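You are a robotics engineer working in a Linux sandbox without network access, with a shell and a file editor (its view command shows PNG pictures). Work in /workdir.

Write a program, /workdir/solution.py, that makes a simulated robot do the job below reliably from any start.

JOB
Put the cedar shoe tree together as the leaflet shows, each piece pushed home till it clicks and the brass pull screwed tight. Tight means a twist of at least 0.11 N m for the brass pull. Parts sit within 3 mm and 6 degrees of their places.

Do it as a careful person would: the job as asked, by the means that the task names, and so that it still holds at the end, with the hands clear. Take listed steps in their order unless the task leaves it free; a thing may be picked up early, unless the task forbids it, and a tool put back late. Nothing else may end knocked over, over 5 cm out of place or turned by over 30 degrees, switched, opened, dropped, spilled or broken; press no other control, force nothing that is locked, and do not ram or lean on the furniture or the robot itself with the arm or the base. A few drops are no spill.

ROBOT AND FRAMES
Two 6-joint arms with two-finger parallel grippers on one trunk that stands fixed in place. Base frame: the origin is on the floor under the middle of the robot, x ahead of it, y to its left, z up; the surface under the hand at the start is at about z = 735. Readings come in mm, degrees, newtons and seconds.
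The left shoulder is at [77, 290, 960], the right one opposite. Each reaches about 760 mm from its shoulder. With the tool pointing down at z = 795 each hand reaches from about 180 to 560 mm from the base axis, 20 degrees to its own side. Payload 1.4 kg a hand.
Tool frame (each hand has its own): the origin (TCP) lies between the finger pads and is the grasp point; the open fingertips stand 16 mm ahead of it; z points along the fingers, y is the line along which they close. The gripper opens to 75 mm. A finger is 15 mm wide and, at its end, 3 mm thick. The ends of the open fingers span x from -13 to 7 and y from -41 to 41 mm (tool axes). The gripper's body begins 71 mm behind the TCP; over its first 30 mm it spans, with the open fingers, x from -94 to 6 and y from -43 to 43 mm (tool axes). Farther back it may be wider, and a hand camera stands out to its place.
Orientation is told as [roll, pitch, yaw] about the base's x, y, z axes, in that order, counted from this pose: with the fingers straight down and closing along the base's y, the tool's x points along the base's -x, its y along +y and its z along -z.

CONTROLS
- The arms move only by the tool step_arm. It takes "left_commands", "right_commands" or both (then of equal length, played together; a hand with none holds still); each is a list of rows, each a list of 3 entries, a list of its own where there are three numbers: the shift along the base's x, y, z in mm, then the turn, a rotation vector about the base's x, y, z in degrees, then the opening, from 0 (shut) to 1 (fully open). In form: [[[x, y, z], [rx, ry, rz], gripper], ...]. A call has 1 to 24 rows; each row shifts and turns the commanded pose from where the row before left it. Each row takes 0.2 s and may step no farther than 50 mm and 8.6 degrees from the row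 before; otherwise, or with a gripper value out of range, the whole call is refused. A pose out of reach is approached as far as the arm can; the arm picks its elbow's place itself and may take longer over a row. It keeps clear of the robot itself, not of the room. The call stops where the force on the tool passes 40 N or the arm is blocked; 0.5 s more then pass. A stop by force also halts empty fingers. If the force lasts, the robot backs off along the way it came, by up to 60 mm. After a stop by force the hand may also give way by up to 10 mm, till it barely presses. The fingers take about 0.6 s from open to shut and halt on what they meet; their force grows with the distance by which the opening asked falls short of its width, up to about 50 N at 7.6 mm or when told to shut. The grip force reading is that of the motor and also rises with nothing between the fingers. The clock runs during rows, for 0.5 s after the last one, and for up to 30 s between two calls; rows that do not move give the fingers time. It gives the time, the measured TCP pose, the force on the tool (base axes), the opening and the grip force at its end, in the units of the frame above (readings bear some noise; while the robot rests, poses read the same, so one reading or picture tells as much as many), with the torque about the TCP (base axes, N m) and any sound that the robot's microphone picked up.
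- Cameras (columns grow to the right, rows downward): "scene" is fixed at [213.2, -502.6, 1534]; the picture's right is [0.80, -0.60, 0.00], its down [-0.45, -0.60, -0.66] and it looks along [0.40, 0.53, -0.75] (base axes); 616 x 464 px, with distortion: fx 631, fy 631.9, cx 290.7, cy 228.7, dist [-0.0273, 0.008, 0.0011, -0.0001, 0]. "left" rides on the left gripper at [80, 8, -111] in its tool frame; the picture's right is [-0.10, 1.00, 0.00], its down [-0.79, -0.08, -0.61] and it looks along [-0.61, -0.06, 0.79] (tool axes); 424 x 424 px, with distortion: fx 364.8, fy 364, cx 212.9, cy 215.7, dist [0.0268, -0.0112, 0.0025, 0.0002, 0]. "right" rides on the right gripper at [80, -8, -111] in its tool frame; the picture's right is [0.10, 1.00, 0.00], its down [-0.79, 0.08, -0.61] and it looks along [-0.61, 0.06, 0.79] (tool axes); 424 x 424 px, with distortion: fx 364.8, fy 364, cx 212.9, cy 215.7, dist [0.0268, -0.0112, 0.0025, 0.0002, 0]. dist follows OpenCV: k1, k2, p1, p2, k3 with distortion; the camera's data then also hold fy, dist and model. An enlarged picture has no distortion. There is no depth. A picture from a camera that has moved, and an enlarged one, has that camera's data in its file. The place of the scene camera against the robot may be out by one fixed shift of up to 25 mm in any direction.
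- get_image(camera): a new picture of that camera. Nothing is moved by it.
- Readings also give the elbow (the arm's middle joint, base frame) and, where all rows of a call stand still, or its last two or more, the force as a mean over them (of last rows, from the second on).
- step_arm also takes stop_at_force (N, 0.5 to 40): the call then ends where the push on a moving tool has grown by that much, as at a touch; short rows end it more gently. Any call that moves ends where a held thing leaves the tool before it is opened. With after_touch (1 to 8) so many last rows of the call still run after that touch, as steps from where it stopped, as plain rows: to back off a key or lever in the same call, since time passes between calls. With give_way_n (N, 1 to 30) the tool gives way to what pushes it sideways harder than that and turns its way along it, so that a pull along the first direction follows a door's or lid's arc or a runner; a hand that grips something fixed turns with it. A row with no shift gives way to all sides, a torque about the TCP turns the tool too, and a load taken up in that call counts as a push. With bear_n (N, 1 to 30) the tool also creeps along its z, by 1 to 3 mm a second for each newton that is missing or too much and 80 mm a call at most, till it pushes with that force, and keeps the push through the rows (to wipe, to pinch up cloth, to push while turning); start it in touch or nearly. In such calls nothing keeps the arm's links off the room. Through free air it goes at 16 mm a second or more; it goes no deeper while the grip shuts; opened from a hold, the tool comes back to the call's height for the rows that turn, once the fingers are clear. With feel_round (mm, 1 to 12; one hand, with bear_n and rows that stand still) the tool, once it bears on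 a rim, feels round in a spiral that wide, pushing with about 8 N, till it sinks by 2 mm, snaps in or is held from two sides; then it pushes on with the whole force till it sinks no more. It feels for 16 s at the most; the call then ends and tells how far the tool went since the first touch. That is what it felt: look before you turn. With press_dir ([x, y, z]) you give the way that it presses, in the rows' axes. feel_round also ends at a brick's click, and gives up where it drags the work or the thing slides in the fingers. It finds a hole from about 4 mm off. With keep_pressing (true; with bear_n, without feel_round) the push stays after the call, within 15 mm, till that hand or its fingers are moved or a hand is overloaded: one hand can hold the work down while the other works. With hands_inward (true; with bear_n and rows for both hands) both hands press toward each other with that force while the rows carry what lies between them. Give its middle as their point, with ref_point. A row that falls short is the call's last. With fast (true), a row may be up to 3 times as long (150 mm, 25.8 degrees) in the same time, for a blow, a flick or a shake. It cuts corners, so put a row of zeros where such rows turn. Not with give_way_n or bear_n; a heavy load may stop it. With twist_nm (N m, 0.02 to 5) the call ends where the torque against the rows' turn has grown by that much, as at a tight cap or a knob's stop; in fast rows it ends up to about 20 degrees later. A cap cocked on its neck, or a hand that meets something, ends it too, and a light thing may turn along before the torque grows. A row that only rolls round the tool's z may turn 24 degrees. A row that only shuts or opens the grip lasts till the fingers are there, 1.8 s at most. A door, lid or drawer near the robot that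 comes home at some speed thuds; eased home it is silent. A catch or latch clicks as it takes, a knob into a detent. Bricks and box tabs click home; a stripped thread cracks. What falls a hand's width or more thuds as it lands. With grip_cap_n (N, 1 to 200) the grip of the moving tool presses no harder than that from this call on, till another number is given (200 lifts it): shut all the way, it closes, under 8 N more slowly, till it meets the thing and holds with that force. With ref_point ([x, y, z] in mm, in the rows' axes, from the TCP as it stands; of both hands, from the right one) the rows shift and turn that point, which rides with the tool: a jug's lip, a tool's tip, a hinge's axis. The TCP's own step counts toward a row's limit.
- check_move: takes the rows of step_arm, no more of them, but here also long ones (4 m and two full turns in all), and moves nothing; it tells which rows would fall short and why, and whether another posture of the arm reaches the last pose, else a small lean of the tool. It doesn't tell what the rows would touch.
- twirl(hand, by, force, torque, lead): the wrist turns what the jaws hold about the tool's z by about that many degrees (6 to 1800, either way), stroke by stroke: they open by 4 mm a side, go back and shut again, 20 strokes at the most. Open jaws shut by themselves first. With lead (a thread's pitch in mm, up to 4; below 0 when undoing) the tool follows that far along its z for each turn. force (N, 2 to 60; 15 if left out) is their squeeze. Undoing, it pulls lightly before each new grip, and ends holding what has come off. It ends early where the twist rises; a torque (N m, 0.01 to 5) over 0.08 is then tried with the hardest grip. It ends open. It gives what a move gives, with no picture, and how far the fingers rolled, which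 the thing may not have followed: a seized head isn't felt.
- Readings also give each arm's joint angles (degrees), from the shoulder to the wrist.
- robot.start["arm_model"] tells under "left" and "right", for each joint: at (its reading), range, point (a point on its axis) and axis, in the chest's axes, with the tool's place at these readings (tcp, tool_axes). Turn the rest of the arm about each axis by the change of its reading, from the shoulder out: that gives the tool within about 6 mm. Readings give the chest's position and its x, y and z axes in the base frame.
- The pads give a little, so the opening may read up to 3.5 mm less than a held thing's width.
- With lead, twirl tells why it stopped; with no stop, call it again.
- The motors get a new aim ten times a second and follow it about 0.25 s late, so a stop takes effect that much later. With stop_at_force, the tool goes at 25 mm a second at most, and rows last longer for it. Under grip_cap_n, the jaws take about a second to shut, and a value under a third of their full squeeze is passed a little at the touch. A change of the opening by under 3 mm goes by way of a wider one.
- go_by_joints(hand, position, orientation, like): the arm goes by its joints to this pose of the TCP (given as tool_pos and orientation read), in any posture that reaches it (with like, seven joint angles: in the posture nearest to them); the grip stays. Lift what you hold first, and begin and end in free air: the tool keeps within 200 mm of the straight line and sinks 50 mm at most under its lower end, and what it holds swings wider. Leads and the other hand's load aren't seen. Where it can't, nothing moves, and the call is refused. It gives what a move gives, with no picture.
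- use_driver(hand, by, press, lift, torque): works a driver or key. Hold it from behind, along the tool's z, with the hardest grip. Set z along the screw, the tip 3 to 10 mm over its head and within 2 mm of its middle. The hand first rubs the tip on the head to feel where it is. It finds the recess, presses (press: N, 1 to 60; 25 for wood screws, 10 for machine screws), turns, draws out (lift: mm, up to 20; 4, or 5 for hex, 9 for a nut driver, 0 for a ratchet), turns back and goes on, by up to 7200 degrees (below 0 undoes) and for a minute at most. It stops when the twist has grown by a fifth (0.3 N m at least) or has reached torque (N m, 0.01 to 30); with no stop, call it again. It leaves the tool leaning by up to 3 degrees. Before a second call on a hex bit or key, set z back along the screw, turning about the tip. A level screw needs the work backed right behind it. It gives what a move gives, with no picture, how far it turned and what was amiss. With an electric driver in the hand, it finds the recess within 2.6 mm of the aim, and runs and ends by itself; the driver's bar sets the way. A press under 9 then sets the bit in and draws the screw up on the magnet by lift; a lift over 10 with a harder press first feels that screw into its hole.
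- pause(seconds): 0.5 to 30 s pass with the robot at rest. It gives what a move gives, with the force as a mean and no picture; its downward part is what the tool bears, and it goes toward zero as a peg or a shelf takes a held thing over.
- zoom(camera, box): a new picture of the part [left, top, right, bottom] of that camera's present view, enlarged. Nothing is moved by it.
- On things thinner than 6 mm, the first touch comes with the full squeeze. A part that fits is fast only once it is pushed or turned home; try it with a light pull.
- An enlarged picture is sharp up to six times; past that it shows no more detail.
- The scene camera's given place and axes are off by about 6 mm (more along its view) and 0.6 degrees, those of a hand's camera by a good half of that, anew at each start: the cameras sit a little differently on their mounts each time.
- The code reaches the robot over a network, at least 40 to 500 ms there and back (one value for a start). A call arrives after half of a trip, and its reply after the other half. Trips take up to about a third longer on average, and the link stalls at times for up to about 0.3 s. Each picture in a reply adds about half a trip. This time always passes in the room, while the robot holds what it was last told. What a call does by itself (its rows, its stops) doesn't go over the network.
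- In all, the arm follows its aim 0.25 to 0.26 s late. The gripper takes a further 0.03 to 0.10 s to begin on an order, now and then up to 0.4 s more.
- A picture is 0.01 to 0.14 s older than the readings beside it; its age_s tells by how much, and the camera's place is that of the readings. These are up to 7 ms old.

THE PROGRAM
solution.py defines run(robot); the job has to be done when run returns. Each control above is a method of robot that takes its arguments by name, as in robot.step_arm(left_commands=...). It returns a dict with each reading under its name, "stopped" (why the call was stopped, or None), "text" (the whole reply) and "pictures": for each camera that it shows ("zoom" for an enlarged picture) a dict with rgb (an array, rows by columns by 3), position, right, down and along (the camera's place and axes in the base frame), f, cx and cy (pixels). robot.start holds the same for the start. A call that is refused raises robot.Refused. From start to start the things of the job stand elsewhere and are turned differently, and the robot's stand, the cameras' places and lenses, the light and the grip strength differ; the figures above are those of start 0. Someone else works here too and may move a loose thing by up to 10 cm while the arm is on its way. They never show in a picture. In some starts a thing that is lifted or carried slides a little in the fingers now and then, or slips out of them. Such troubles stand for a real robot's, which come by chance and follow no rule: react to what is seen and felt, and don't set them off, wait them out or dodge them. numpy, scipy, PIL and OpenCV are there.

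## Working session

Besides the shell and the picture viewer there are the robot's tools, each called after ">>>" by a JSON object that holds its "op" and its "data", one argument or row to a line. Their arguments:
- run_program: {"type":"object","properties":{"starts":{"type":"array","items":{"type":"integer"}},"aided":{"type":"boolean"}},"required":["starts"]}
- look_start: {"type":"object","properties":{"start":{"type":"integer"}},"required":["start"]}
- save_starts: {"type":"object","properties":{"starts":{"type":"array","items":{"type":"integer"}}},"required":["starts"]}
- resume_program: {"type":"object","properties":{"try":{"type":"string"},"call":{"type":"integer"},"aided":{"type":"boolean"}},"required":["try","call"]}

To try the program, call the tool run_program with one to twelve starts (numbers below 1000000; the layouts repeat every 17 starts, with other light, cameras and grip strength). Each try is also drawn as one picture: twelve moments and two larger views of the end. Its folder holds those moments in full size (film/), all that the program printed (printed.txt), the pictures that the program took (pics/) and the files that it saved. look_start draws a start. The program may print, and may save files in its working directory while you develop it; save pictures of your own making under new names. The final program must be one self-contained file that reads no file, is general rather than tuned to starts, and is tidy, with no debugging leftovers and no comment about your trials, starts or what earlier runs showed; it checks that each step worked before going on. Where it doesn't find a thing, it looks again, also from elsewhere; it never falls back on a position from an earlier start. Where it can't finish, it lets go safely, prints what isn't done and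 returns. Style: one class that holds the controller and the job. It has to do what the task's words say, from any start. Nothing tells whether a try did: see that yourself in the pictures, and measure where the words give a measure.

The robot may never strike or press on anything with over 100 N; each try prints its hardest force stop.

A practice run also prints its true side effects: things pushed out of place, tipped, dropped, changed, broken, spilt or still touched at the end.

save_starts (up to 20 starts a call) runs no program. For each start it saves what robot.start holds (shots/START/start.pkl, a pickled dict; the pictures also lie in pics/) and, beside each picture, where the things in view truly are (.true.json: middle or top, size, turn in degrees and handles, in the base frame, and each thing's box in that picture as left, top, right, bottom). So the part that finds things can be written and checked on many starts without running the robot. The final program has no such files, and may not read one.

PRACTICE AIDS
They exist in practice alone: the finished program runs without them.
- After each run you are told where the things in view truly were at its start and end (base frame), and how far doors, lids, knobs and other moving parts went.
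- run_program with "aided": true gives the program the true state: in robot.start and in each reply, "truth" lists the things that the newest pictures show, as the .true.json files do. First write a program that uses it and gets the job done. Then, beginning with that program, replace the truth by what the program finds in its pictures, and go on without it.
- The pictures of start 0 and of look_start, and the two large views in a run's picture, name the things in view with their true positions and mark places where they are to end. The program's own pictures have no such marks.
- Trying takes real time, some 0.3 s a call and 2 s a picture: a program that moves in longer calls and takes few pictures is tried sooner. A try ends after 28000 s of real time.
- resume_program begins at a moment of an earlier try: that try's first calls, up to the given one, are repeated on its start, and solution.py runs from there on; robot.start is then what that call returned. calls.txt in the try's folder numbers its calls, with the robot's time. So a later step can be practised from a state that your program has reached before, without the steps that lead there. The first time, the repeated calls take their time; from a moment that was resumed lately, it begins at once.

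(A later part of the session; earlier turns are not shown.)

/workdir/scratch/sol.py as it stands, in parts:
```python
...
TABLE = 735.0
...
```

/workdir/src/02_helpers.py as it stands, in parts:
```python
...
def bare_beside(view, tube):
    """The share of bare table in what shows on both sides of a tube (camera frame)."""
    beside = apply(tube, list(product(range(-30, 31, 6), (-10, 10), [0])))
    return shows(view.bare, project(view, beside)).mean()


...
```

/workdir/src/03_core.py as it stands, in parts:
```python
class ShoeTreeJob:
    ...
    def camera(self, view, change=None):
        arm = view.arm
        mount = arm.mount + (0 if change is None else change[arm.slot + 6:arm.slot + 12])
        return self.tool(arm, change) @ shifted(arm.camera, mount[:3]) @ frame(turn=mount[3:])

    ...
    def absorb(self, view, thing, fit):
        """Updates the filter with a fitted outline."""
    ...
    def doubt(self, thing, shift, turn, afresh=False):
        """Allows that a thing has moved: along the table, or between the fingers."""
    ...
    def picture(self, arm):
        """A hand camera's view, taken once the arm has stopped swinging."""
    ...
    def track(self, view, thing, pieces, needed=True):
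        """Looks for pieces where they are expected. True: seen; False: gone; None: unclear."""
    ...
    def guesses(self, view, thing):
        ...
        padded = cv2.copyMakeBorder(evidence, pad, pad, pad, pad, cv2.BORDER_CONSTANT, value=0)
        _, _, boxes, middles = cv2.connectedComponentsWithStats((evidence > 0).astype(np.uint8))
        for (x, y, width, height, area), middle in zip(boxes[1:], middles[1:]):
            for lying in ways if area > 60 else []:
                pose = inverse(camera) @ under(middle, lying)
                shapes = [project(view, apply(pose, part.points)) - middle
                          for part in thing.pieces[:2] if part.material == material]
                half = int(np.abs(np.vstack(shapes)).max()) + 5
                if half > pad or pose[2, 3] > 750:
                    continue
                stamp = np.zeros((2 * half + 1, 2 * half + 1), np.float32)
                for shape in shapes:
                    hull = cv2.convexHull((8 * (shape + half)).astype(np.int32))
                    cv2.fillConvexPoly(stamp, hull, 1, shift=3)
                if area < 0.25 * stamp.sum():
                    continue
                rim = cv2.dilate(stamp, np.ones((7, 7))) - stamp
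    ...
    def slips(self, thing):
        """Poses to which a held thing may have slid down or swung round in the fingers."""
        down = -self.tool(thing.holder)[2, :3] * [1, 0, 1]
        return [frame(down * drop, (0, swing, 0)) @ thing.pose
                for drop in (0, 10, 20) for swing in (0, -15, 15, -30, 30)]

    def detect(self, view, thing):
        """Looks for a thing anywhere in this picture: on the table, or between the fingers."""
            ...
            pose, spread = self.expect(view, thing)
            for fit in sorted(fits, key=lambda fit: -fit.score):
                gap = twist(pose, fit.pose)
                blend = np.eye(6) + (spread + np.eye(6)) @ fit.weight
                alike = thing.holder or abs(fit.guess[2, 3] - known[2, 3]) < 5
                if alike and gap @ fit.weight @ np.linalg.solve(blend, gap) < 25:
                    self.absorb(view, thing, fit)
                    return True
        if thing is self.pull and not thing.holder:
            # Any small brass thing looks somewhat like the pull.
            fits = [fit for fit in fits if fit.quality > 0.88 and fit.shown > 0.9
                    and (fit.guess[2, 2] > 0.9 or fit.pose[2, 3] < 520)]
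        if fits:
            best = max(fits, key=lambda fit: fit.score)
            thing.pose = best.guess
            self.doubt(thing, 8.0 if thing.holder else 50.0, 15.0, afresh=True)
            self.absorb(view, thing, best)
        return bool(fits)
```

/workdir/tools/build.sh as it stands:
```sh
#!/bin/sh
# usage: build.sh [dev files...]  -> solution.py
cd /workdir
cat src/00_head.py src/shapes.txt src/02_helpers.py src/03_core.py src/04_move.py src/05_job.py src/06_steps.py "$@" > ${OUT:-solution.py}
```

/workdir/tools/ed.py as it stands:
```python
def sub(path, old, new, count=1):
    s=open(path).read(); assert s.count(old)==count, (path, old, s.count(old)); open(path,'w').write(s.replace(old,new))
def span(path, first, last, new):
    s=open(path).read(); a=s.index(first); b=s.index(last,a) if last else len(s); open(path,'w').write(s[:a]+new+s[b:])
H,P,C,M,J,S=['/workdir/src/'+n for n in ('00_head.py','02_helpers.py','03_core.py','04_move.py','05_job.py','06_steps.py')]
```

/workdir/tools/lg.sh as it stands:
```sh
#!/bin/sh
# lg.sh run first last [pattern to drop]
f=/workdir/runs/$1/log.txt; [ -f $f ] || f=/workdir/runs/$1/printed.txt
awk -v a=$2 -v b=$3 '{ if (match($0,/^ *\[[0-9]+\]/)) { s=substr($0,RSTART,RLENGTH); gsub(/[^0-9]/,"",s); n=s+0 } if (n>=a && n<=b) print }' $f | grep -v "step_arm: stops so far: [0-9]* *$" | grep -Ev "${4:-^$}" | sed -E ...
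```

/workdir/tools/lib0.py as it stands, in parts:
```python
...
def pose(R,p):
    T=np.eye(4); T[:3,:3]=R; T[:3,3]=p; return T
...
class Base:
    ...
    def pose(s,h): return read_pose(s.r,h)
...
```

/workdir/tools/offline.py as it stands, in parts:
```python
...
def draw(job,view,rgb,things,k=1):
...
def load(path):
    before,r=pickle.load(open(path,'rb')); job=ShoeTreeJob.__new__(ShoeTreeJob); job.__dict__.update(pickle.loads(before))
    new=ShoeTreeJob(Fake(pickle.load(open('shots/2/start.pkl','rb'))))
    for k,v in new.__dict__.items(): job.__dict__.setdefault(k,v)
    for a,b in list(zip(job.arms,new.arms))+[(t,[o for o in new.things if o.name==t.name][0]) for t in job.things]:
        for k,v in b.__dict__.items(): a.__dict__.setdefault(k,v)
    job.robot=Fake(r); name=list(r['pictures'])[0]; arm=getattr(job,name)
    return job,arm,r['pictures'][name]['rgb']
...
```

```bash
cd /workdir; cat > scratch/t59.py <<'E'
import pickle,sys,collections
R={k:pickle.load(open(f'/workdir/scratch/t58_{k}.pkl','rb')) for k in sys.argv[1:]}
for k,res in R.items():
    print(k,dict(collections.Counter(r[1] for r in res)))
    print('  wrong',[(r[0][5:-4],r[1][:5])+r[2:4] for r in res if 85<r[2]<900 or ('tube' in r[1] and r[3]<10) or r[4]<.9 and 'pull' in r[1]], sum(r[2]>900 for r in res))
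a,b=[{r[:2] for r in R[k]} for k in (sys.argv[-1],sys.argv[1])]
print('lost',[(k[0][5:-4],k[1]) for k in sorted(b-a)]); print('gained',len(a-b))
E
python3 scratch/t59.py old sig tell
```

```text
old {'toe block': 115, 'side wing': 118, 'heel block': 104, 'first tube': 104, 'second tube': 63, 'brass pull': 59}
  wrong [('026_start11/v005', 'first', 7, 4.5), ('027_start26/v027', 'first', 51, 4.5), ('027_start29/v012', 'toe b', 368, 0.0), ('029_start38/v027', 'first', 26, 4.5), ('029_start40/v010', 'brass', 23, 7.4)] 0
sig {'toe block': 112, 'side wing': 118, 'heel block': 103, 'first tube': 109, 'second tube': 69, 'brass pull': 59}
  wrong [('027_start21/v011', 'secon', 74, 4.5), ('029_start37/v027', 'first', 33, 4.5), ('029_start40/v010', 'brass', 23, 7.4), ('029_start47/v007', 'first', 32, 4.5)] 0
tell {'toe block': 114, 'side wing': 120, 'heel block': 99, 'first tube': 109, 'second tube': 70, 'brass pull': 59}
  wrong [('027_start21/v011', 'secon', 74, 4.5), ('029_start37/v027', 'first', 33, 4.5), ('029_start40/v010', 'brass', 23, 7.4), ('029_start47/v007', 'first', 32, 4.5)] 0
lost [('026_start3/v003', 'toe block'), ('026_start30/v007', 'heel block'), ('027_start21/v009', 'heel block'), ('027_start26/v005', 'toe block'), ('027_start26/v008', 'first tube'), ('027_start26/v008', 'heel block'), ('027_start26/v027', 'first tube'), ('027_start29/v012', 'toe block'), ('027_start30/v007', 'heel block'), ('027_start44/v010', 'heel block'), ('029_start34/v002', 'toe block'), ('029_start37/v003', 'toe block'), ('029_start38/v009', 'heel block'), ('029_start39/v028', 'first tube'), ('029_start42/v011', 'first tube'), ('029_start42/v034', 'first tube'), ('029_start42/v034', 'second tube'), ('029_start45/v009', 'first tube'), ('029_start47/v007', 'heel block')]
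gained 27
```

```bash
cd /workdir; cat > scratch/t60.py <<'E'
import sys; sys.path.insert(0,'tools')
from offline import *
ims=[]
for f in sys.argv[1:]:
    job,arm,rgb=load('runs/'+f+'.pkl')
    for t in job.things: t.pose=None
    view=job.picture(arm)
    if not arm.calibrated: job.track(view,None,view.grippers[arm.name][:4])
    orig=job.fit
    def fit(view,t,*a,**k):
        r=orig(view,t,*a,**k)
        if r.quality>.6 and ('tube' in t.name or 'pull' in t.name): print('   ',t.name,round(t.pose[2,3]-735,1),round(r.quality,2),round(r.shown,2),round(r.strain),round(bare_beside(view,r.pose),2), round(r.pose[2,3]))
        return r
    job.fit=fit; print(f)
    for t in job.things: job.detect(view,t)
    ims.append(draw(job,view,rgb,job.things,2))
cv2.imwrite('scratch/a.png',np.vstack([np.hstack(ims[:2]),np.hstack(ims[2:4])]))
E
python3 scratch/t60.py 027_start21/v011 029_start37/v027 029_start40/v010 029_start47/v007
```

```text
027_start21/v011
    first tube 4.5 0.9 0.97 1 0.55 363
    first tube 18.0 0.92 1.0 0 0.18 313
    second tube 4.5 0.86 0.98 1 0.55 362
    brass pull 0.0 0.82 0.7 2 0.73 161
    brass pull 7.4 0.68 0.68 1 0.55 554
    brass pull 7.4 0.85 0.69 2 0.41 554
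029_start37/v027
    first tube 4.5 0.76 1.0 4 0.59 530
029_start40/v010
    brass pull 0.0 0.93 0.9 1 0.86 231
    brass pull 7.4 0.92 0.92 5 0.77 220
    brass pull 7.4 0.71 0.93 2 0.36 250
    brass pull 7.4 0.72 0.92 4 0.59 246
    brass pull 7.4 0.61 0.8 2 0.27 250
029_start47/v007
    first tube 4.5 0.76 1.0 2 0.5 399
    first tube 18.0 0.74 1.0 1 0.64 370
    brass pull 7.4 1.0 0.58 1 0.45 592
    brass pull 7.4 0.93 0.6 2 0.45 591
    brass pull 7.4 0.61 0.55 0 0.5 574
```

View /workdir/scratch/a.png

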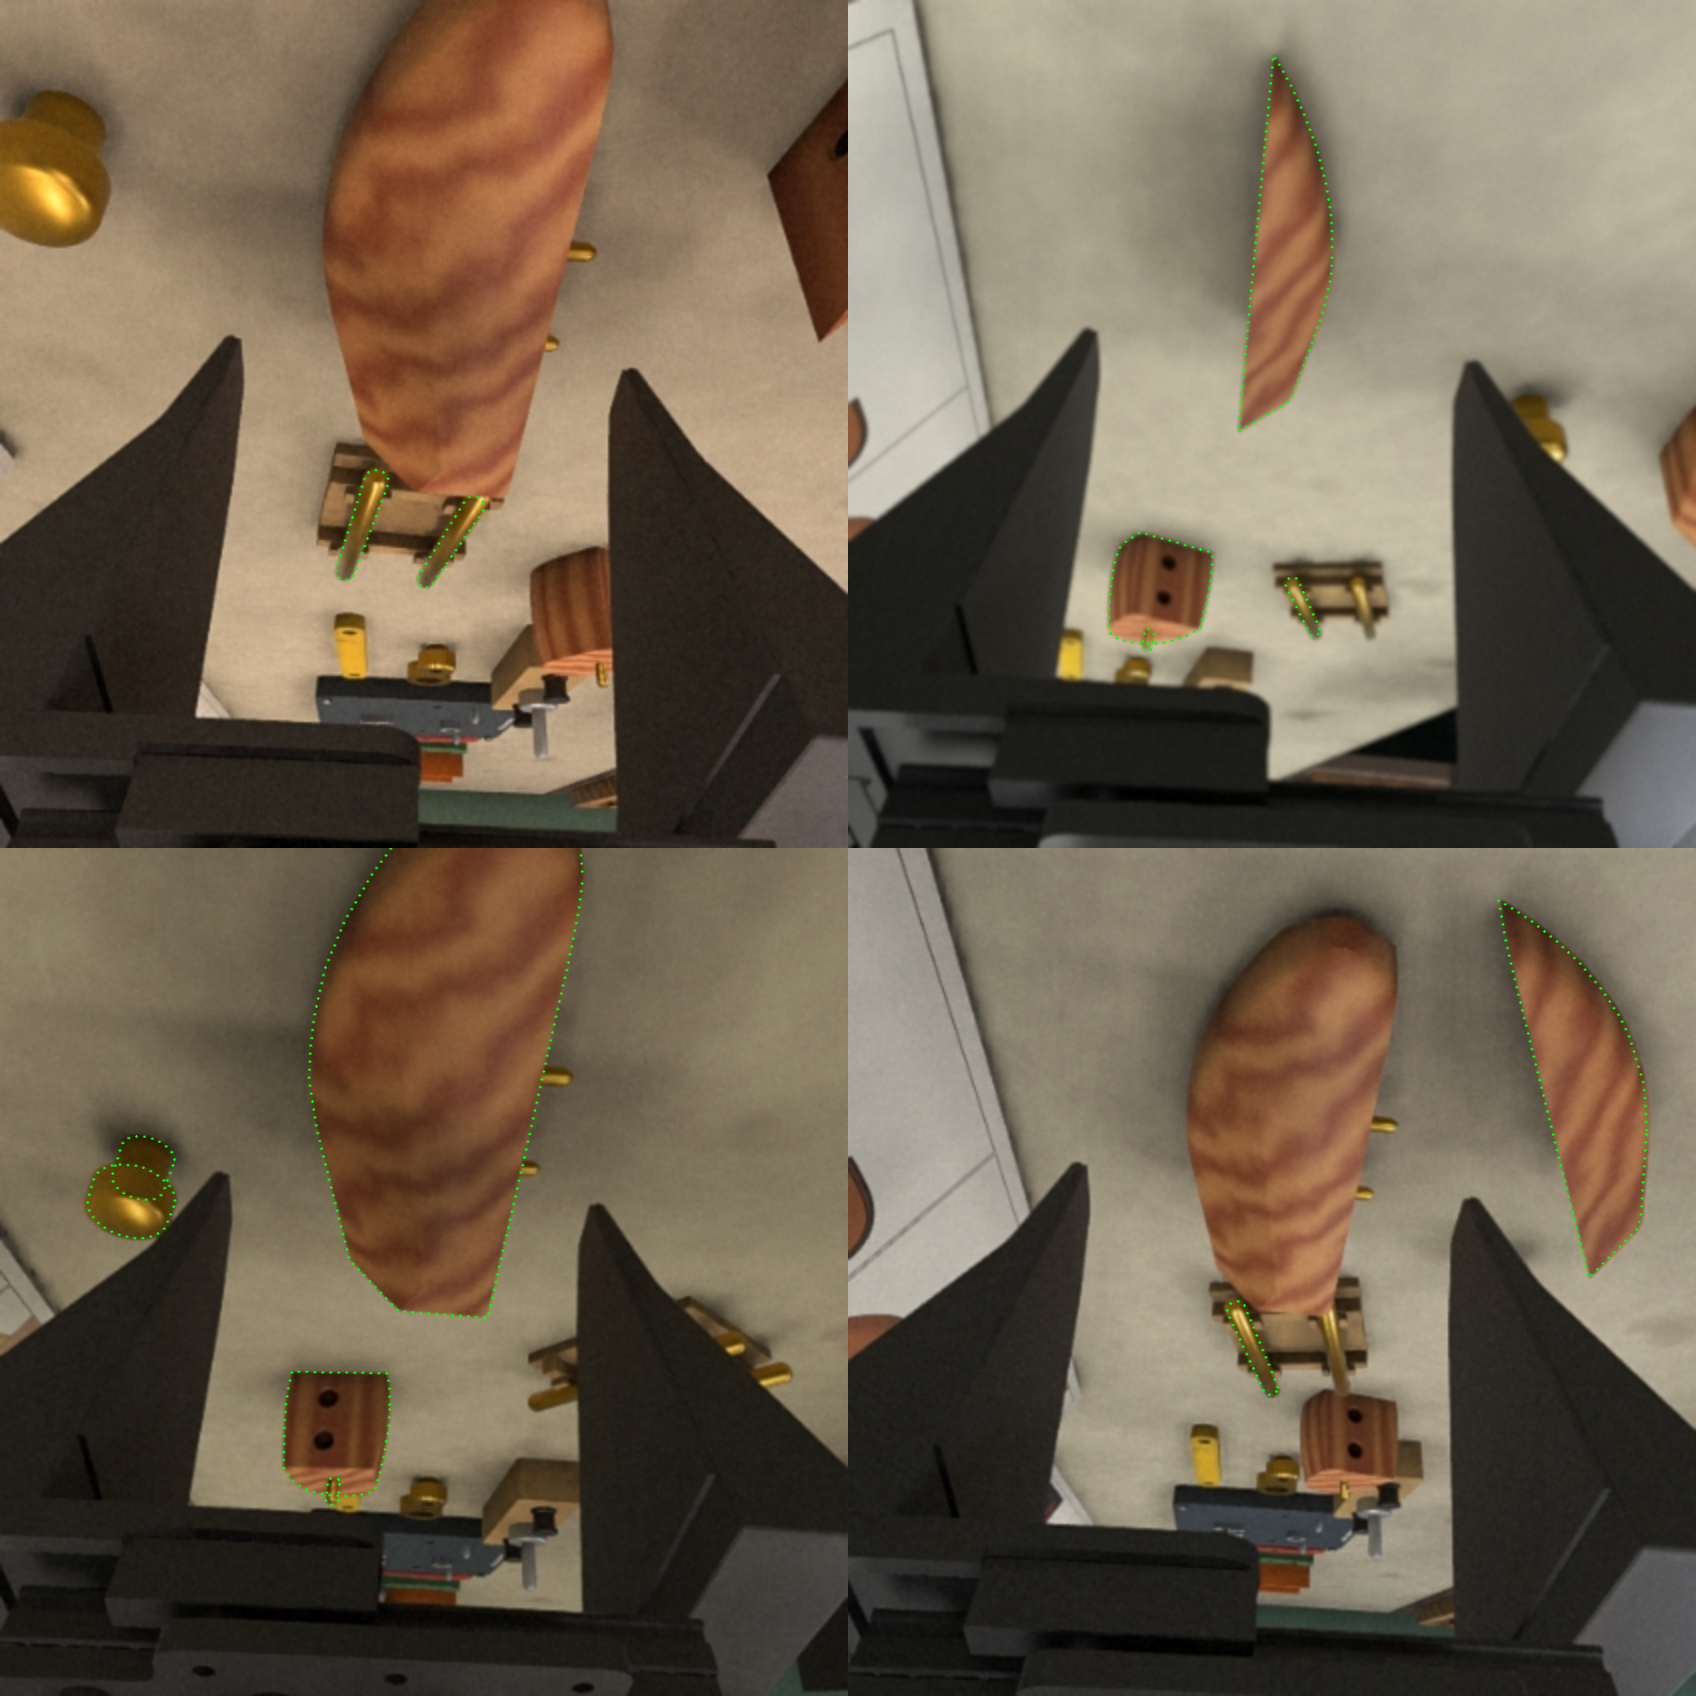

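```bash
cd /workdir; python3 - <<'E'
import sys; sys.path.insert(0,'/workdir/tools')
from ed import *
sub(C,'if half > pad or pose[2, 3] > 750:','if half > pad or pose[2, 3] > 2.1 * (camera[2, 3] - TABLE):')
span(C,'''        if thing is self.pull and not thing.holder:
            # Any small''','',
'''        if not fits:
            return False
        best = max(fits, key=lambda fit: fit.score)
        # Any small brass thing looks somewhat like the pull.
        if thing is self.pull and not thing.holder and (
                best.quality < 0.88 or best.shown < 0.9
                or (best.guess[2, 2] < 0.9 and best.pose[2, 3] > 520)):
            return False
        thing.pose = best.guess
        self.doubt(thing, 8.0 if thing.holder else 50.0, 15.0, afresh=True)
        self.absorb(view, thing, best)
        return True
''')
sub(C,'for drop in (0, 10, 20) for swing','for drop in (0, 10, -10, 20) for swing')
sub(C,'may have slid down or swung round','may have slid or swung round')
E
grep -n "Trouble\|RECOVER\|CHECKPOINT" runs/029_start39/log.txt; grep -n "blocked" runs/029_start39/log.txt | cut -c1-300
```

```text
21:[5] CHECKPOINT side_wing t 12.2
113:[72] CHECKPOINT first_tube t 115.5
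175:[119] CHECKPOINT second_tube t 191.9
231:[164] CHECKPOINT heel_block t 259.5
278:[206] CHECKPOINT brass_pull t 326.7
302:Trouble with the brass pull: the right arm was stopped (stopped in row 18 (right hand): the arm was blocked (hand on something outside); the commanded pose is now the measured one).
303:[227] RECOVER
315:Trouble with the right hand: the right hand fell 18 mm short of its goal.
329:Trouble with the right hand: the right hand fell 28 mm short of its goal.
592:[370] RECOVER
596:[371] CHECKPOINT end t 696.5
301:  [227] step_arm: stops so far: 1 | stopped in row 18 (right hand): the arm was blocked (hand on something outside); the commanded pose is now the measured one stopped in row 18 (right hand): the arm was blocked (hand on something outside); the commanded pose is now the measured one
302:Trouble with the brass pull: the right arm was stopped (stopped in row 18 (right hand): the arm was blocked (hand on something outside); the commanded pose is now the measured one).
```

```bash
cd /workdir; W=170 tools/lg.sh 029_start39 200 262; ls runs/029_start39/*.png runs/029_start39/film | head -30
```

```text
[200] thrust 0.0 4.5 -> [-1.4 0.3 0.4 0.1 -0.1 0.1] F [1.7, 3.0, -2.1]
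[201] thrust 0.0 0.0 -> [-2.5 0.1 0. -0.1 0.5 0.1] F [-0.7, 0.1, -1.4]
[202] gap left 67.2 -> 67.0 force 0.0
[203] move left to [296.7 285.6 820.7] miss [0.9 1.5 0.9 0.2 -0.3 0.1]
[204] move left to [296.4 320.4 848.8] miss [1.6 1.4 1.3 0.3 -0.4 0.2]
[205] move right to [304.9 75. 815.1] miss [-0.1 -0.8 -1.1 0. -0. 0.1]
[206] move right to [283.6 -390. 940.9] miss [-0.8 0.2 -0.1 0.4 0.2 0.2]
[206] CHECKPOINT brass_pull t 326.7
[206] PICK right brass pull
[207] move left to [283.6 390. 940.9] miss [-0.6 -0.4 -0.3 -0.1 0.2 -0.]
[208] move right to [382.6 -354. 827.6] miss [-2.3 -1.7 0.5 -0.1 0.1 -0.1]
[209] track right brass pull: True q=[0.95] shown=1.00 n=75 [-4.8 -4.2 -3.7 -0.2 0.6 -0.5] 
[210] move right to [426. -338.3 796.8] miss [-0. 0.3 1.1 0.2 -0.1 0.2]
[211] track right brass pull: True q=[0.95] shown=1.00 n=79 [-0.5 -0.3 0.2 -0.1 -0.1 -0.] 
[212] move right to [428.2 -337.4 792.5] miss [2.2 0.4 1.1 -0.1 -0.3 0.]
[213] move right to [447. -330.6 757.9] miss [-0. 0.5 -0.4 0.1 0.1 -0.1]
[214] gap right 0 -> 23.6 force 31.9
[215] track right brass pull held: True q=[0.96] shown=0.74 n=57 [0.2 -0.1 0.2 -0. -0.8 0.] 
[215] PUT brass pull [416. 140. 735.] -10
[218] move right to [410.4 141.1 804.7] miss [-1.5 -1.9 -2. -0.1 0.4 0.5]
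[219] track right brass pull held: True q=[0.99] shown=0.74 n=57 [-0.1 -0.1 0.1 -0.1 -0.5 0.] 
[220] move right to [410.6 141. 767.7] miss [1.3 -0.8 0.8 -0.3 0.1 -0.7]
[221] track right brass pull held: True q=[0.99] shown=0.74 n=57 [-0. -0. 0.1 -0. -0.4 -0.] 
[222] move right to [410.8 141. 755.6] miss [1. 2.1 7.8 0.3 -0.5 0.2]
[223] gap right 39.6 -> 39.6 force 0.0
[224] move right to [382.9 147.1 812.3] miss [-1.6 0.8 -1.9 -0.1 0.1 0.4]
[225] move right to [343. 154.1 829.1] miss [0.4 0.3 -1. -0.3 -0.1 0.2]
[226] track right toe block: True q=[1.0] shown=0.18 n=134 [-3. -5. 6.3 0.1 0.4 0.8] vs truth [2.2 2.5 0.] 
[226] track right brass pull: True q=[1.0] shown=1.00 n=76 [1.5 -3.1 0.1 -0. -0.1 -0.2] 
[226] PICK left brass pull
 [227] step_arm: stops so far: 1 | stopped in row 18 (right hand): the arm was blocked (hand on something outside)
Trouble with the brass pull: the right arm was stopped (stopped in row 18 (right hand): the arm was blocked (hand on something outside)
[227] RECOVER
[228] gap right 84.6 -> 74.6 force 0.0
[229] move right to [311.3 138.8 818.2] miss [7.2 15.9 -20.6 7.5 -1.9 -0.5]
[231] move right to [311.3 138.8 818.2] miss [7.4 15.8 -8.6 6.5 -3. 0.3]
[233] move right to [311.3 138.8 818.2] miss [7.9 15.7 -2.7 6.7 -3.3 0.]
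Trouble with the right hand: the right hand fell 18 mm short of its goal.
[235] gap right 84.6 -> 74.6 force 0.1
[236] move right to [292.8 164.9 868.3] miss [-0.7 -0.9 2.6 3.3 -1.5 0.1]
[237] move right to [254.1 171.2 889.8] miss [6.8 20.6 5.4 5.4 -1.9 0.3]
[239] move right to [254.1 171.2 889.8] miss [5.4 13.4 -8.5 3. -0.8 -0.2]
[241] move right to [254.1 171.2 889.8] miss [6.5 21.2 16.5 6.3 -2.3 0.4]
Trouble with the right hand: the right hand fell 28 mm short of its goal.
[242] PICK left brass pull
[244] move right to [283.6 -390. 940.9] miss [-1.4 -2.3 -8.4 -1.4 0.3 0.1]
[246] move right to [283.6 -390. 940.9] miss [-1. 0.8 1.6 0.3 -0. -0.1]
[247] move left to [396.3 152.9 854.] miss [-1. -1.7 0.9 0. 0.3 -0.3]
[248] track left toe block: True q=[1.0] shown=0.11 n=78 [-2.6 -2.1 1.6 -0.4 0.1 -1.3] vs truth [6.5 2.4 0.] 
[248] track left brass pull: True q=[0.8, 1.0] shown=1.00 n=64 [7. 0.9 1.6 0.1 -0.1 -0.] 
[249] move left to [425.1 141.1 804.] miss [-1.2 -0. -1.3 0.1 -0. 0.3]
[250] track left brass pull: True q=[1.0] shown=1.00 n=68 [0.1 0.5 -0.4 -0. 0.1 -0.1] 
[251] move left to [425.1 141.3 799.] miss [1.5 0.4 0.4 -0.2 -0.2 0.3]
[252] move left to [425.1 141.3 759.] miss [-1.4 0.4 -2. 0. 0.2 -0.1]
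[253] move left to [425.1 141.3 759.] miss [-0.6 0.8 -0.4 0.2 0.2 0.1]
[254] move left to [425.1 141.3 759.] miss [-0.7 -0.5 -0.5 0.1 0.1 -0.1]
[255] gap left 0 -> 23.6 force 31.6
[256] track left brass pull held: True q=[1.0] shown=0.67 n=47 [1.2 0.1 1. 0.1 0.2 -0.] 
[258] move left to [295.2 268.9 845.4] miss [0.9 1.4 0.7 0.6 -0.1 -0.1]
[259] track left brass pull held: True q=[1.0] shown=0.67 n=47 [-0.2 -0. 0.5 -0.1 -0.1 -0.] 
[259] track left toe block: True q=[0.82] shown=0.49 n=301 [-6.9 1.3 1.7 0.2 0.8 0.6] vs truth [4.4 3.7 0.] 
[260] move right to [304.9 1.2 838.1] miss [1.2 1.3 -0.6 -0.1 0.1 0.3]
[261] track right toe block: True q=[0.84, 0.83] shown=1.00 n=212 [-3.5 -3.4 -0.4 -0.9 0.4 -0.6] vs truth [4.2 3.8 0.] 
[261] track right brass pull held: None q=[0.53] shown=0.67 n=30 
[262] move right to [302.5 48.7 818.] miss [-0.7 -1.2 0.7 -0.1 0.2 0.2]
runs/029_start39/film.png

runs/029_start39/film:
00_0s.png
01_26s.png
02_67s.png
03_91s.png
04_115s.png
05_164s.png
06_208s.png
07_293s.png
08_369s.png
09_464s.png
10_646s.png
11_697s.png
```

```bash
cd /workdir; python3 - <<'E'
import pickle,numpy as np
np.set_printoptions(suppress=True,precision=1,linewidth=200)
L=pickle.load(open('runs/029_start39/log.pkl','rb'))
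for n in range(224,247):
    name,kw,r=L[n-1]
    if name!='step_arm': continue
    rows=kw.get('right_commands') or []
    print(n,len(rows),'sum',np.sum([x[0] for x in rows],0),np.sum([x[1] for x in rows],0),'t',r['t'],r['right_tool_pos'],r['right_orientation'],'F',r['right_force'],r['right_joint angles'])
    if n==227:
        p=np.array(L[224][2]['right_tool_pos'])
        for x in rows: p=p+x[0]; print('      ',p,x[1])
print(L[226][2]['text'][:600])
for t in L[225][2]['truth']: print(t['name'],t.get('centre'),t.get('size'))
E
cat runs/029_start39/printed.txt | tail -30 | cut -c1-300
```

```text
224 15 sum [-29.    6.2  58.8] [ 0.3 -0.8  0. ] t 366.6 [382.8, 146.2, 809.9] [0.3, -29.9, -10.8] F [-0.5, 0.8, -0.5] [58.4, 68.5, 0.0, 37.2, 62.6, 117.6, 66.3]
225 10 sum [-39.    6.1  17.2] [-0.1  0.   0.3] t 369.1 [345.2, 152.7, 827.6] [0.1, -30.1, -10.5] F [0.5, -0.7, 0.2] [62.4, 62.9, 0.0, 43.9, 63.4, 118.6, 70.4]
227 24 sum [ -10.6 -216.2 -261.3] [-29.1  36.   -6.3] t 373.6 [333.2, 119.7, 773.1] [-15.9, -26.1, -2.5] F [-0.5, -1.6, 3.9] [62.4, 81.0, 0.0, 20.8, 82.7, 120.0, 69.8]
       [346.7 153.9 839. ] [0.32, -0.14, 0.06]
       [346.  152.5 850.8] [-0.62, 0.32, -0.0]
       [346.3 153.1 864.8] [0.0, 0.0, -0.0]
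       [345.9 152.4 878.6] [0.0, 0.0, -0.0]
       [347.2 153.4 892.5] [0.6, -0.3, 0.2]
       [346.7 152.2 905.5] [0.67, -0.36, 0.09]
       [346.2 148.4 873.6] [-2.7, 1.6, -0.24]
       [345.6 144.6 841.7] [-2.71, 1.59, -0.23]
       [342.6 137.1 810.3] [-2.84, 1.63, -0.13]
       [339.6 129.5 779. ] [-2.85, 1.63, -0.13]
       [334.7 118.6 748.8] [-2.84, 1.64, -0.14]
       [329.8 107.6 718.5] [-2.83, 1.64, -0.14]
       [323.   93.4 689.9] [-2.83, 1.65, -0.15]
       [316.1  79.2 661.3] [-2.83, 1.65, -0.15]
       [307.4  62.  634.7] [-2.83, 1.67, -0.16]
       [298.7  44.8 608.2] [-2.82, 1.66, -0.16]
       [288.3  24.8 584.2] [-2.82, 1.67, -0.17]
       [277.8   4.9 560.1] [-2.82, 1.68, -0.17]
       [285.4  -1.6 562.1] [0.18, 2.2, -0.63]
       [293.2 -10.3 562.5] [0.27, 2.43, -0.82]
       [302.1 -20.4 563.2] [0.34, 2.48, -0.77]
       [311.8 -32.5 564. ] [0.7, 3.12, -0.82]
       [322.6 -46.7 565. ] [0.94, 3.25, -0.85]
       [334.6 -63.5 566.3] [1.2, 3.29, -0.83]
228 2 sum [0. 0. 0.] [0. 0. 0.] t 374.6 [334.1, 124.0, 771.3] [-14.9, -26.1, -3.0] F [0.1, -0.8, 1.0] [62.4, 81.5, 0.0, 20.0, 82.2, 119.6, 69.8]
229 14 sum [-15.5  38.4  51.4] [ 8.5 -3.3 -0.1] t 378.1 [317.5, 155.9, 803.4] [-6.3, -27.3, -7.3] F [-0.5, -0.2, -0.4] [65.0, 73.8, 0.0, 27.6, 76.4, 117.9, 73.3]
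230 1 sum [0. 0. 0.] [0. 0. 0.] t 378.9 [317.5, 155.9, 803.4] [-6.3, -27.3, -7.3] F [-0.6, 0.6, 0.0] [65.0, 73.8, 0.0, 27.6, 76.4, 117.9, 73.3]
231 13 sum [ 1.5  0.1 16.8] [-0.8 -1.5  0.9] t 382.1 [317.7, 155.8, 815.5] [-7.3, -28.5, -6.2] F [1.1, 0.9, 0.4] [65.4, 76.7, 0.0, 19.2, 82.2, 119.3, 73.0]
232 1 sum [0. 0. 0.] [0. 0. 0.] t 382.9 [317.7, 155.8, 815.5] [-7.3, -28.5, -6.2] F [-0.3, 1.2, 0.2] [65.4, 76.7, 0.0, 19.2, 82.2, 119.3, 73.0]
233 12 sum [1.9 0.4 4.4] [ 0.7 -0.2 -0.4] t 386.0 [318.2, 155.7, 821.4] [-7.0, -28.8, -6.6] F [0.7, 0.8, -0.3] [65.4, 76.7, 0.0, 17.9, 83.3, 119.5, 73.2]
234 1 sum [0. 0. 0.] [0. 0. 0.] t 386.8 [318.2, 155.7, 821.4] [-7.0, -28.8, -6.6] F [-0.3, 1.0, -1.2] [65.4, 76.7, 0.0, 17.9, 83.3, 119.5, 73.2]
235 2 sum [0. 0. 0.] [0. 0. 0.] t 387.7 [318.2, 155.7, 821.4] [-7.0, -28.8, -6.6] F [0.1, 1.1, -0.2] [65.4, 76.6, 0.0, 18.0, 83.3, 119.5, 73.2]
236 15 sum [-29.7   6.3  50.8] [ 2.7 -1.   0.3] t 391.4 [290.9, 164.5, 876.8] [-2.9, -29.8, -8.5] F [0.1, 0.0, 0.7] [68.6, 67.3, 0.0, 24.0, 84.6, 119.7, 76.7]
237 10 sum [-31.2  27.4  21.7] [ 5.2 -1.8  0. ] t 394.1 [259.6, 192.0, 901.1] [3.8, -30.7, -11.5] F [-0.5, -0.8, 0.7] [72.8, 68.8, 0.0, 15.4, 88.1, 120.0, 81.3]
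238 1 sum [0. 0. 0.] [0. 0. 0.] t 394.8 [259.6, 192.0, 901.1] [3.8, -30.7, -11.5] F [-0.6, 0.0, -0.6] [72.8, 68.9, 0.0, 15.4, 88.1, 120.0, 81.3]
239 9 sum [-0.5 -5.6 -6.6] [-1.5  0.9 -0.4] t 397.3 [258.3, 184.9, 887.2] [0.8, -30.1, -10.5] F [0.4, 0.3, -1.1] [72.6, 68.2, 0.0, 19.7, 87.2, 119.7, 81.6]
240 1 sum [0. 0. 0.] [0. 0. 0.] t 398.1 [258.3, 184.9, 887.2] [0.8, -30.1, -10.5] F [-0.5, 0.8, -0.3] [72.6, 68.2, 0.0, 19.7, 87.2, 119.7, 81.6]
241 8 sum [-0.5  5.8 18.4] [ 2.2 -1.2  0.8] t 400.3 [259.2, 192.5, 912.2] [4.9, -30.9, -12.0] F [0.6, -1.2, 0.5] [73.0, 67.6, 0.0, 15.4, 88.4, 120.2, 81.3]
242 1 sum [0. 0. 0.] [0. 0. 0.] t 401.1 [259.2, 192.5, 912.2] [4.9, -30.9, -12.0] F [-0.8, -0.2, 0.1] [73.0, 67.6, 0.0, 15.4, 88.4, 120.2, 81.3]
243 24 sum [  21.8 -567.8   24.7] [-3.  27.9  5.9] t 406.6 [277.3, -377.0, 933.2] [-3.0, -4.5, -0.8] F [-1.4, 1.4, -0.2] [-15.5, -3.6, 0.0, 118.2, 60.3, 91.7, -14.7]
244 4 sum [  0.6 -16.2   1. ] [0.6 0.2 0.3] t 407.9 [279.3, -392.0, 934.5] [-2.6, -4.4, -0.5] F [-1.9, 0.7, -0.5] [-18.7, -2.1, 0.0, 116.6, 60.6, 91.1, -18.1]
245 1 sum [0. 0. 0.] [0. 0. 0.] t 408.7 [279.3, -392.0, 934.5] [-2.6, -4.4, -0.5] F [-1.3, 0.1, -1.5] [-18.7, -2.1, 0.0, 116.6, 60.6, 91.1, -18.1]
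246 3 sum [ 1.5  2.3 10.9] [ 1.2 -0.9 -0.1] t 409.9 [279.6, -388.9, 944.4] [-0.9, -4.7, -0.8] F [-0.4, -0.5, -0.6] [-19.1, -2.3, 0.0, 114.4, 63.2, 89.4, -18.3]
t: 373.6
left_tool_pos: [286.3, 385.5, 938.0]
left_orientation: [-0.3, -5.5, -2.9]
left_force: [-0.1, 0.8, -0.1]
left_ft_torque: [-0.02, -0.02, -0.03]
left_finger_gap: 75.0
left_grip_force: 0.0
left_joint angles: [-18.5, -1.5, 0.0, 115.0, 61.6, 87.7, -21.3]
left_elbow: [72.0, 304.0, 1224.0]
right_tool_pos: [333.2, 119.7, 773.1]
right_orientation: [-15.9, -26.1, -2.5]
right_force: [-0.5, -1.6, 3.9]
right_ft_torque: [0.0, -0.02, -0.02]
right_finger_gap: 74.6
right_grip_force: 0.1
right_joint angles: [62.4, 81.0, 0.0, 20.8, 82.7, 120.0, 69.8]
right_elbow: [190.0, -50.8, 1001.0]
right joints allow
cedar toe block [314.0, 117.0, 761.0] [52.0, 53.0, 118.0]
cedar side wing [273.0, 122.0, 759.0] [49.0, 104.0, 25.0]
brass tube [300.0, 211.0, 771.0] [9.0, 9.0, 107.0]
brass tube [300.0, 211.0, 749.0] [9.0, 9.0, 107.0]
cedar heel block [294.0, 276.0, 760.0] [50.0, 53.0, 59.0]
brass pull [420.0, 136.0, 749.0] [25.0, 25.0, 29.0]
pivot pin [430.0, 228.0, 759.0] [18.0, 18.0, 40.0]
last pin [430.0, 280.0, 773.0] [28.0, 28.0, 68.0]
pin block [430.0, 280.0, 749.0] [150.0, 44.0, 28.0]
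tube rest [388.0, 0.0, 744.0] [85.0, 70.0, 18.0]
knurled nut [505.0, 275.0, 744.0] [28.0, 28.0, 18.0]
height ring [505.0, 335.0, 741.0] [36.0, 36.0, 12.0]
tie bar [567.0, 275.0, 740.0] [148.0, 20.0, 10.0]
Trouble with the brass pull: the right arm was stopped (stopped in row 18 (right hand): the arm was blocked (h
Trouble with the right hand: the right hand fell 18 mm short of its goal.
Trouble with the right hand: the right hand fell 28 mm short of its goal.
The shoe tree is put together.
[371] CHECKPOINT end t 696.5
```

View /workdir/runs/029_start39/film/08_369s.png

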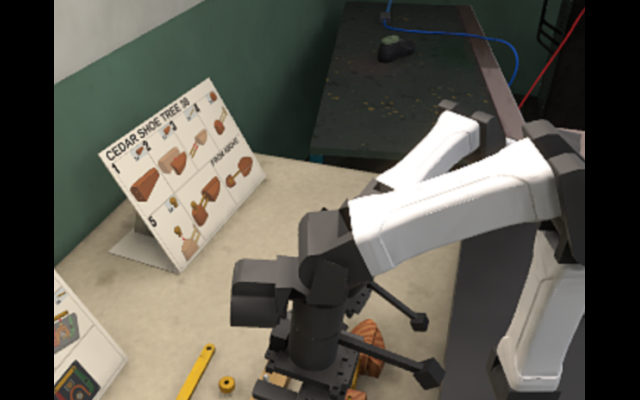

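```bash
cd /workdir; ls; wc -l src/*.py; cat tools/build.sh
```

```text
pics
runs
scratch
shots
solution.py
src
start0
tools
   104 src/00_head.py
   257 src/02_helpers.py
   393 src/03_core.py
   177 src/04_move.py
   253 src/05_job.py
   339 src/06_steps.py
    97 src/dev.py
     8 src/x1.py
    13 src/x10.py
    19 src/x11.py
    27 src/x12.py
    32 src/x13.py
    24 src/x2.py
    18 src/x3.py
    20 src/x4.py
    18 src/x5.py
    34 src/x6.py
    21 src/x7.py
    58 src/x8.py
    17 src/x9.py
    22 src/xf.py
    33 src/xlib.py
     4 src/xr.py
  1988 total
#!/bin/sh
# usage: build.sh [dev files...]  -> solution.py
cd /workdir
cat src/00_head.py src/shapes.txt src/02_helpers.py src/03_core.py src/04_move.py src/05_job.py src/06_steps.py "$@" > ${OUT:-solution.py}
```

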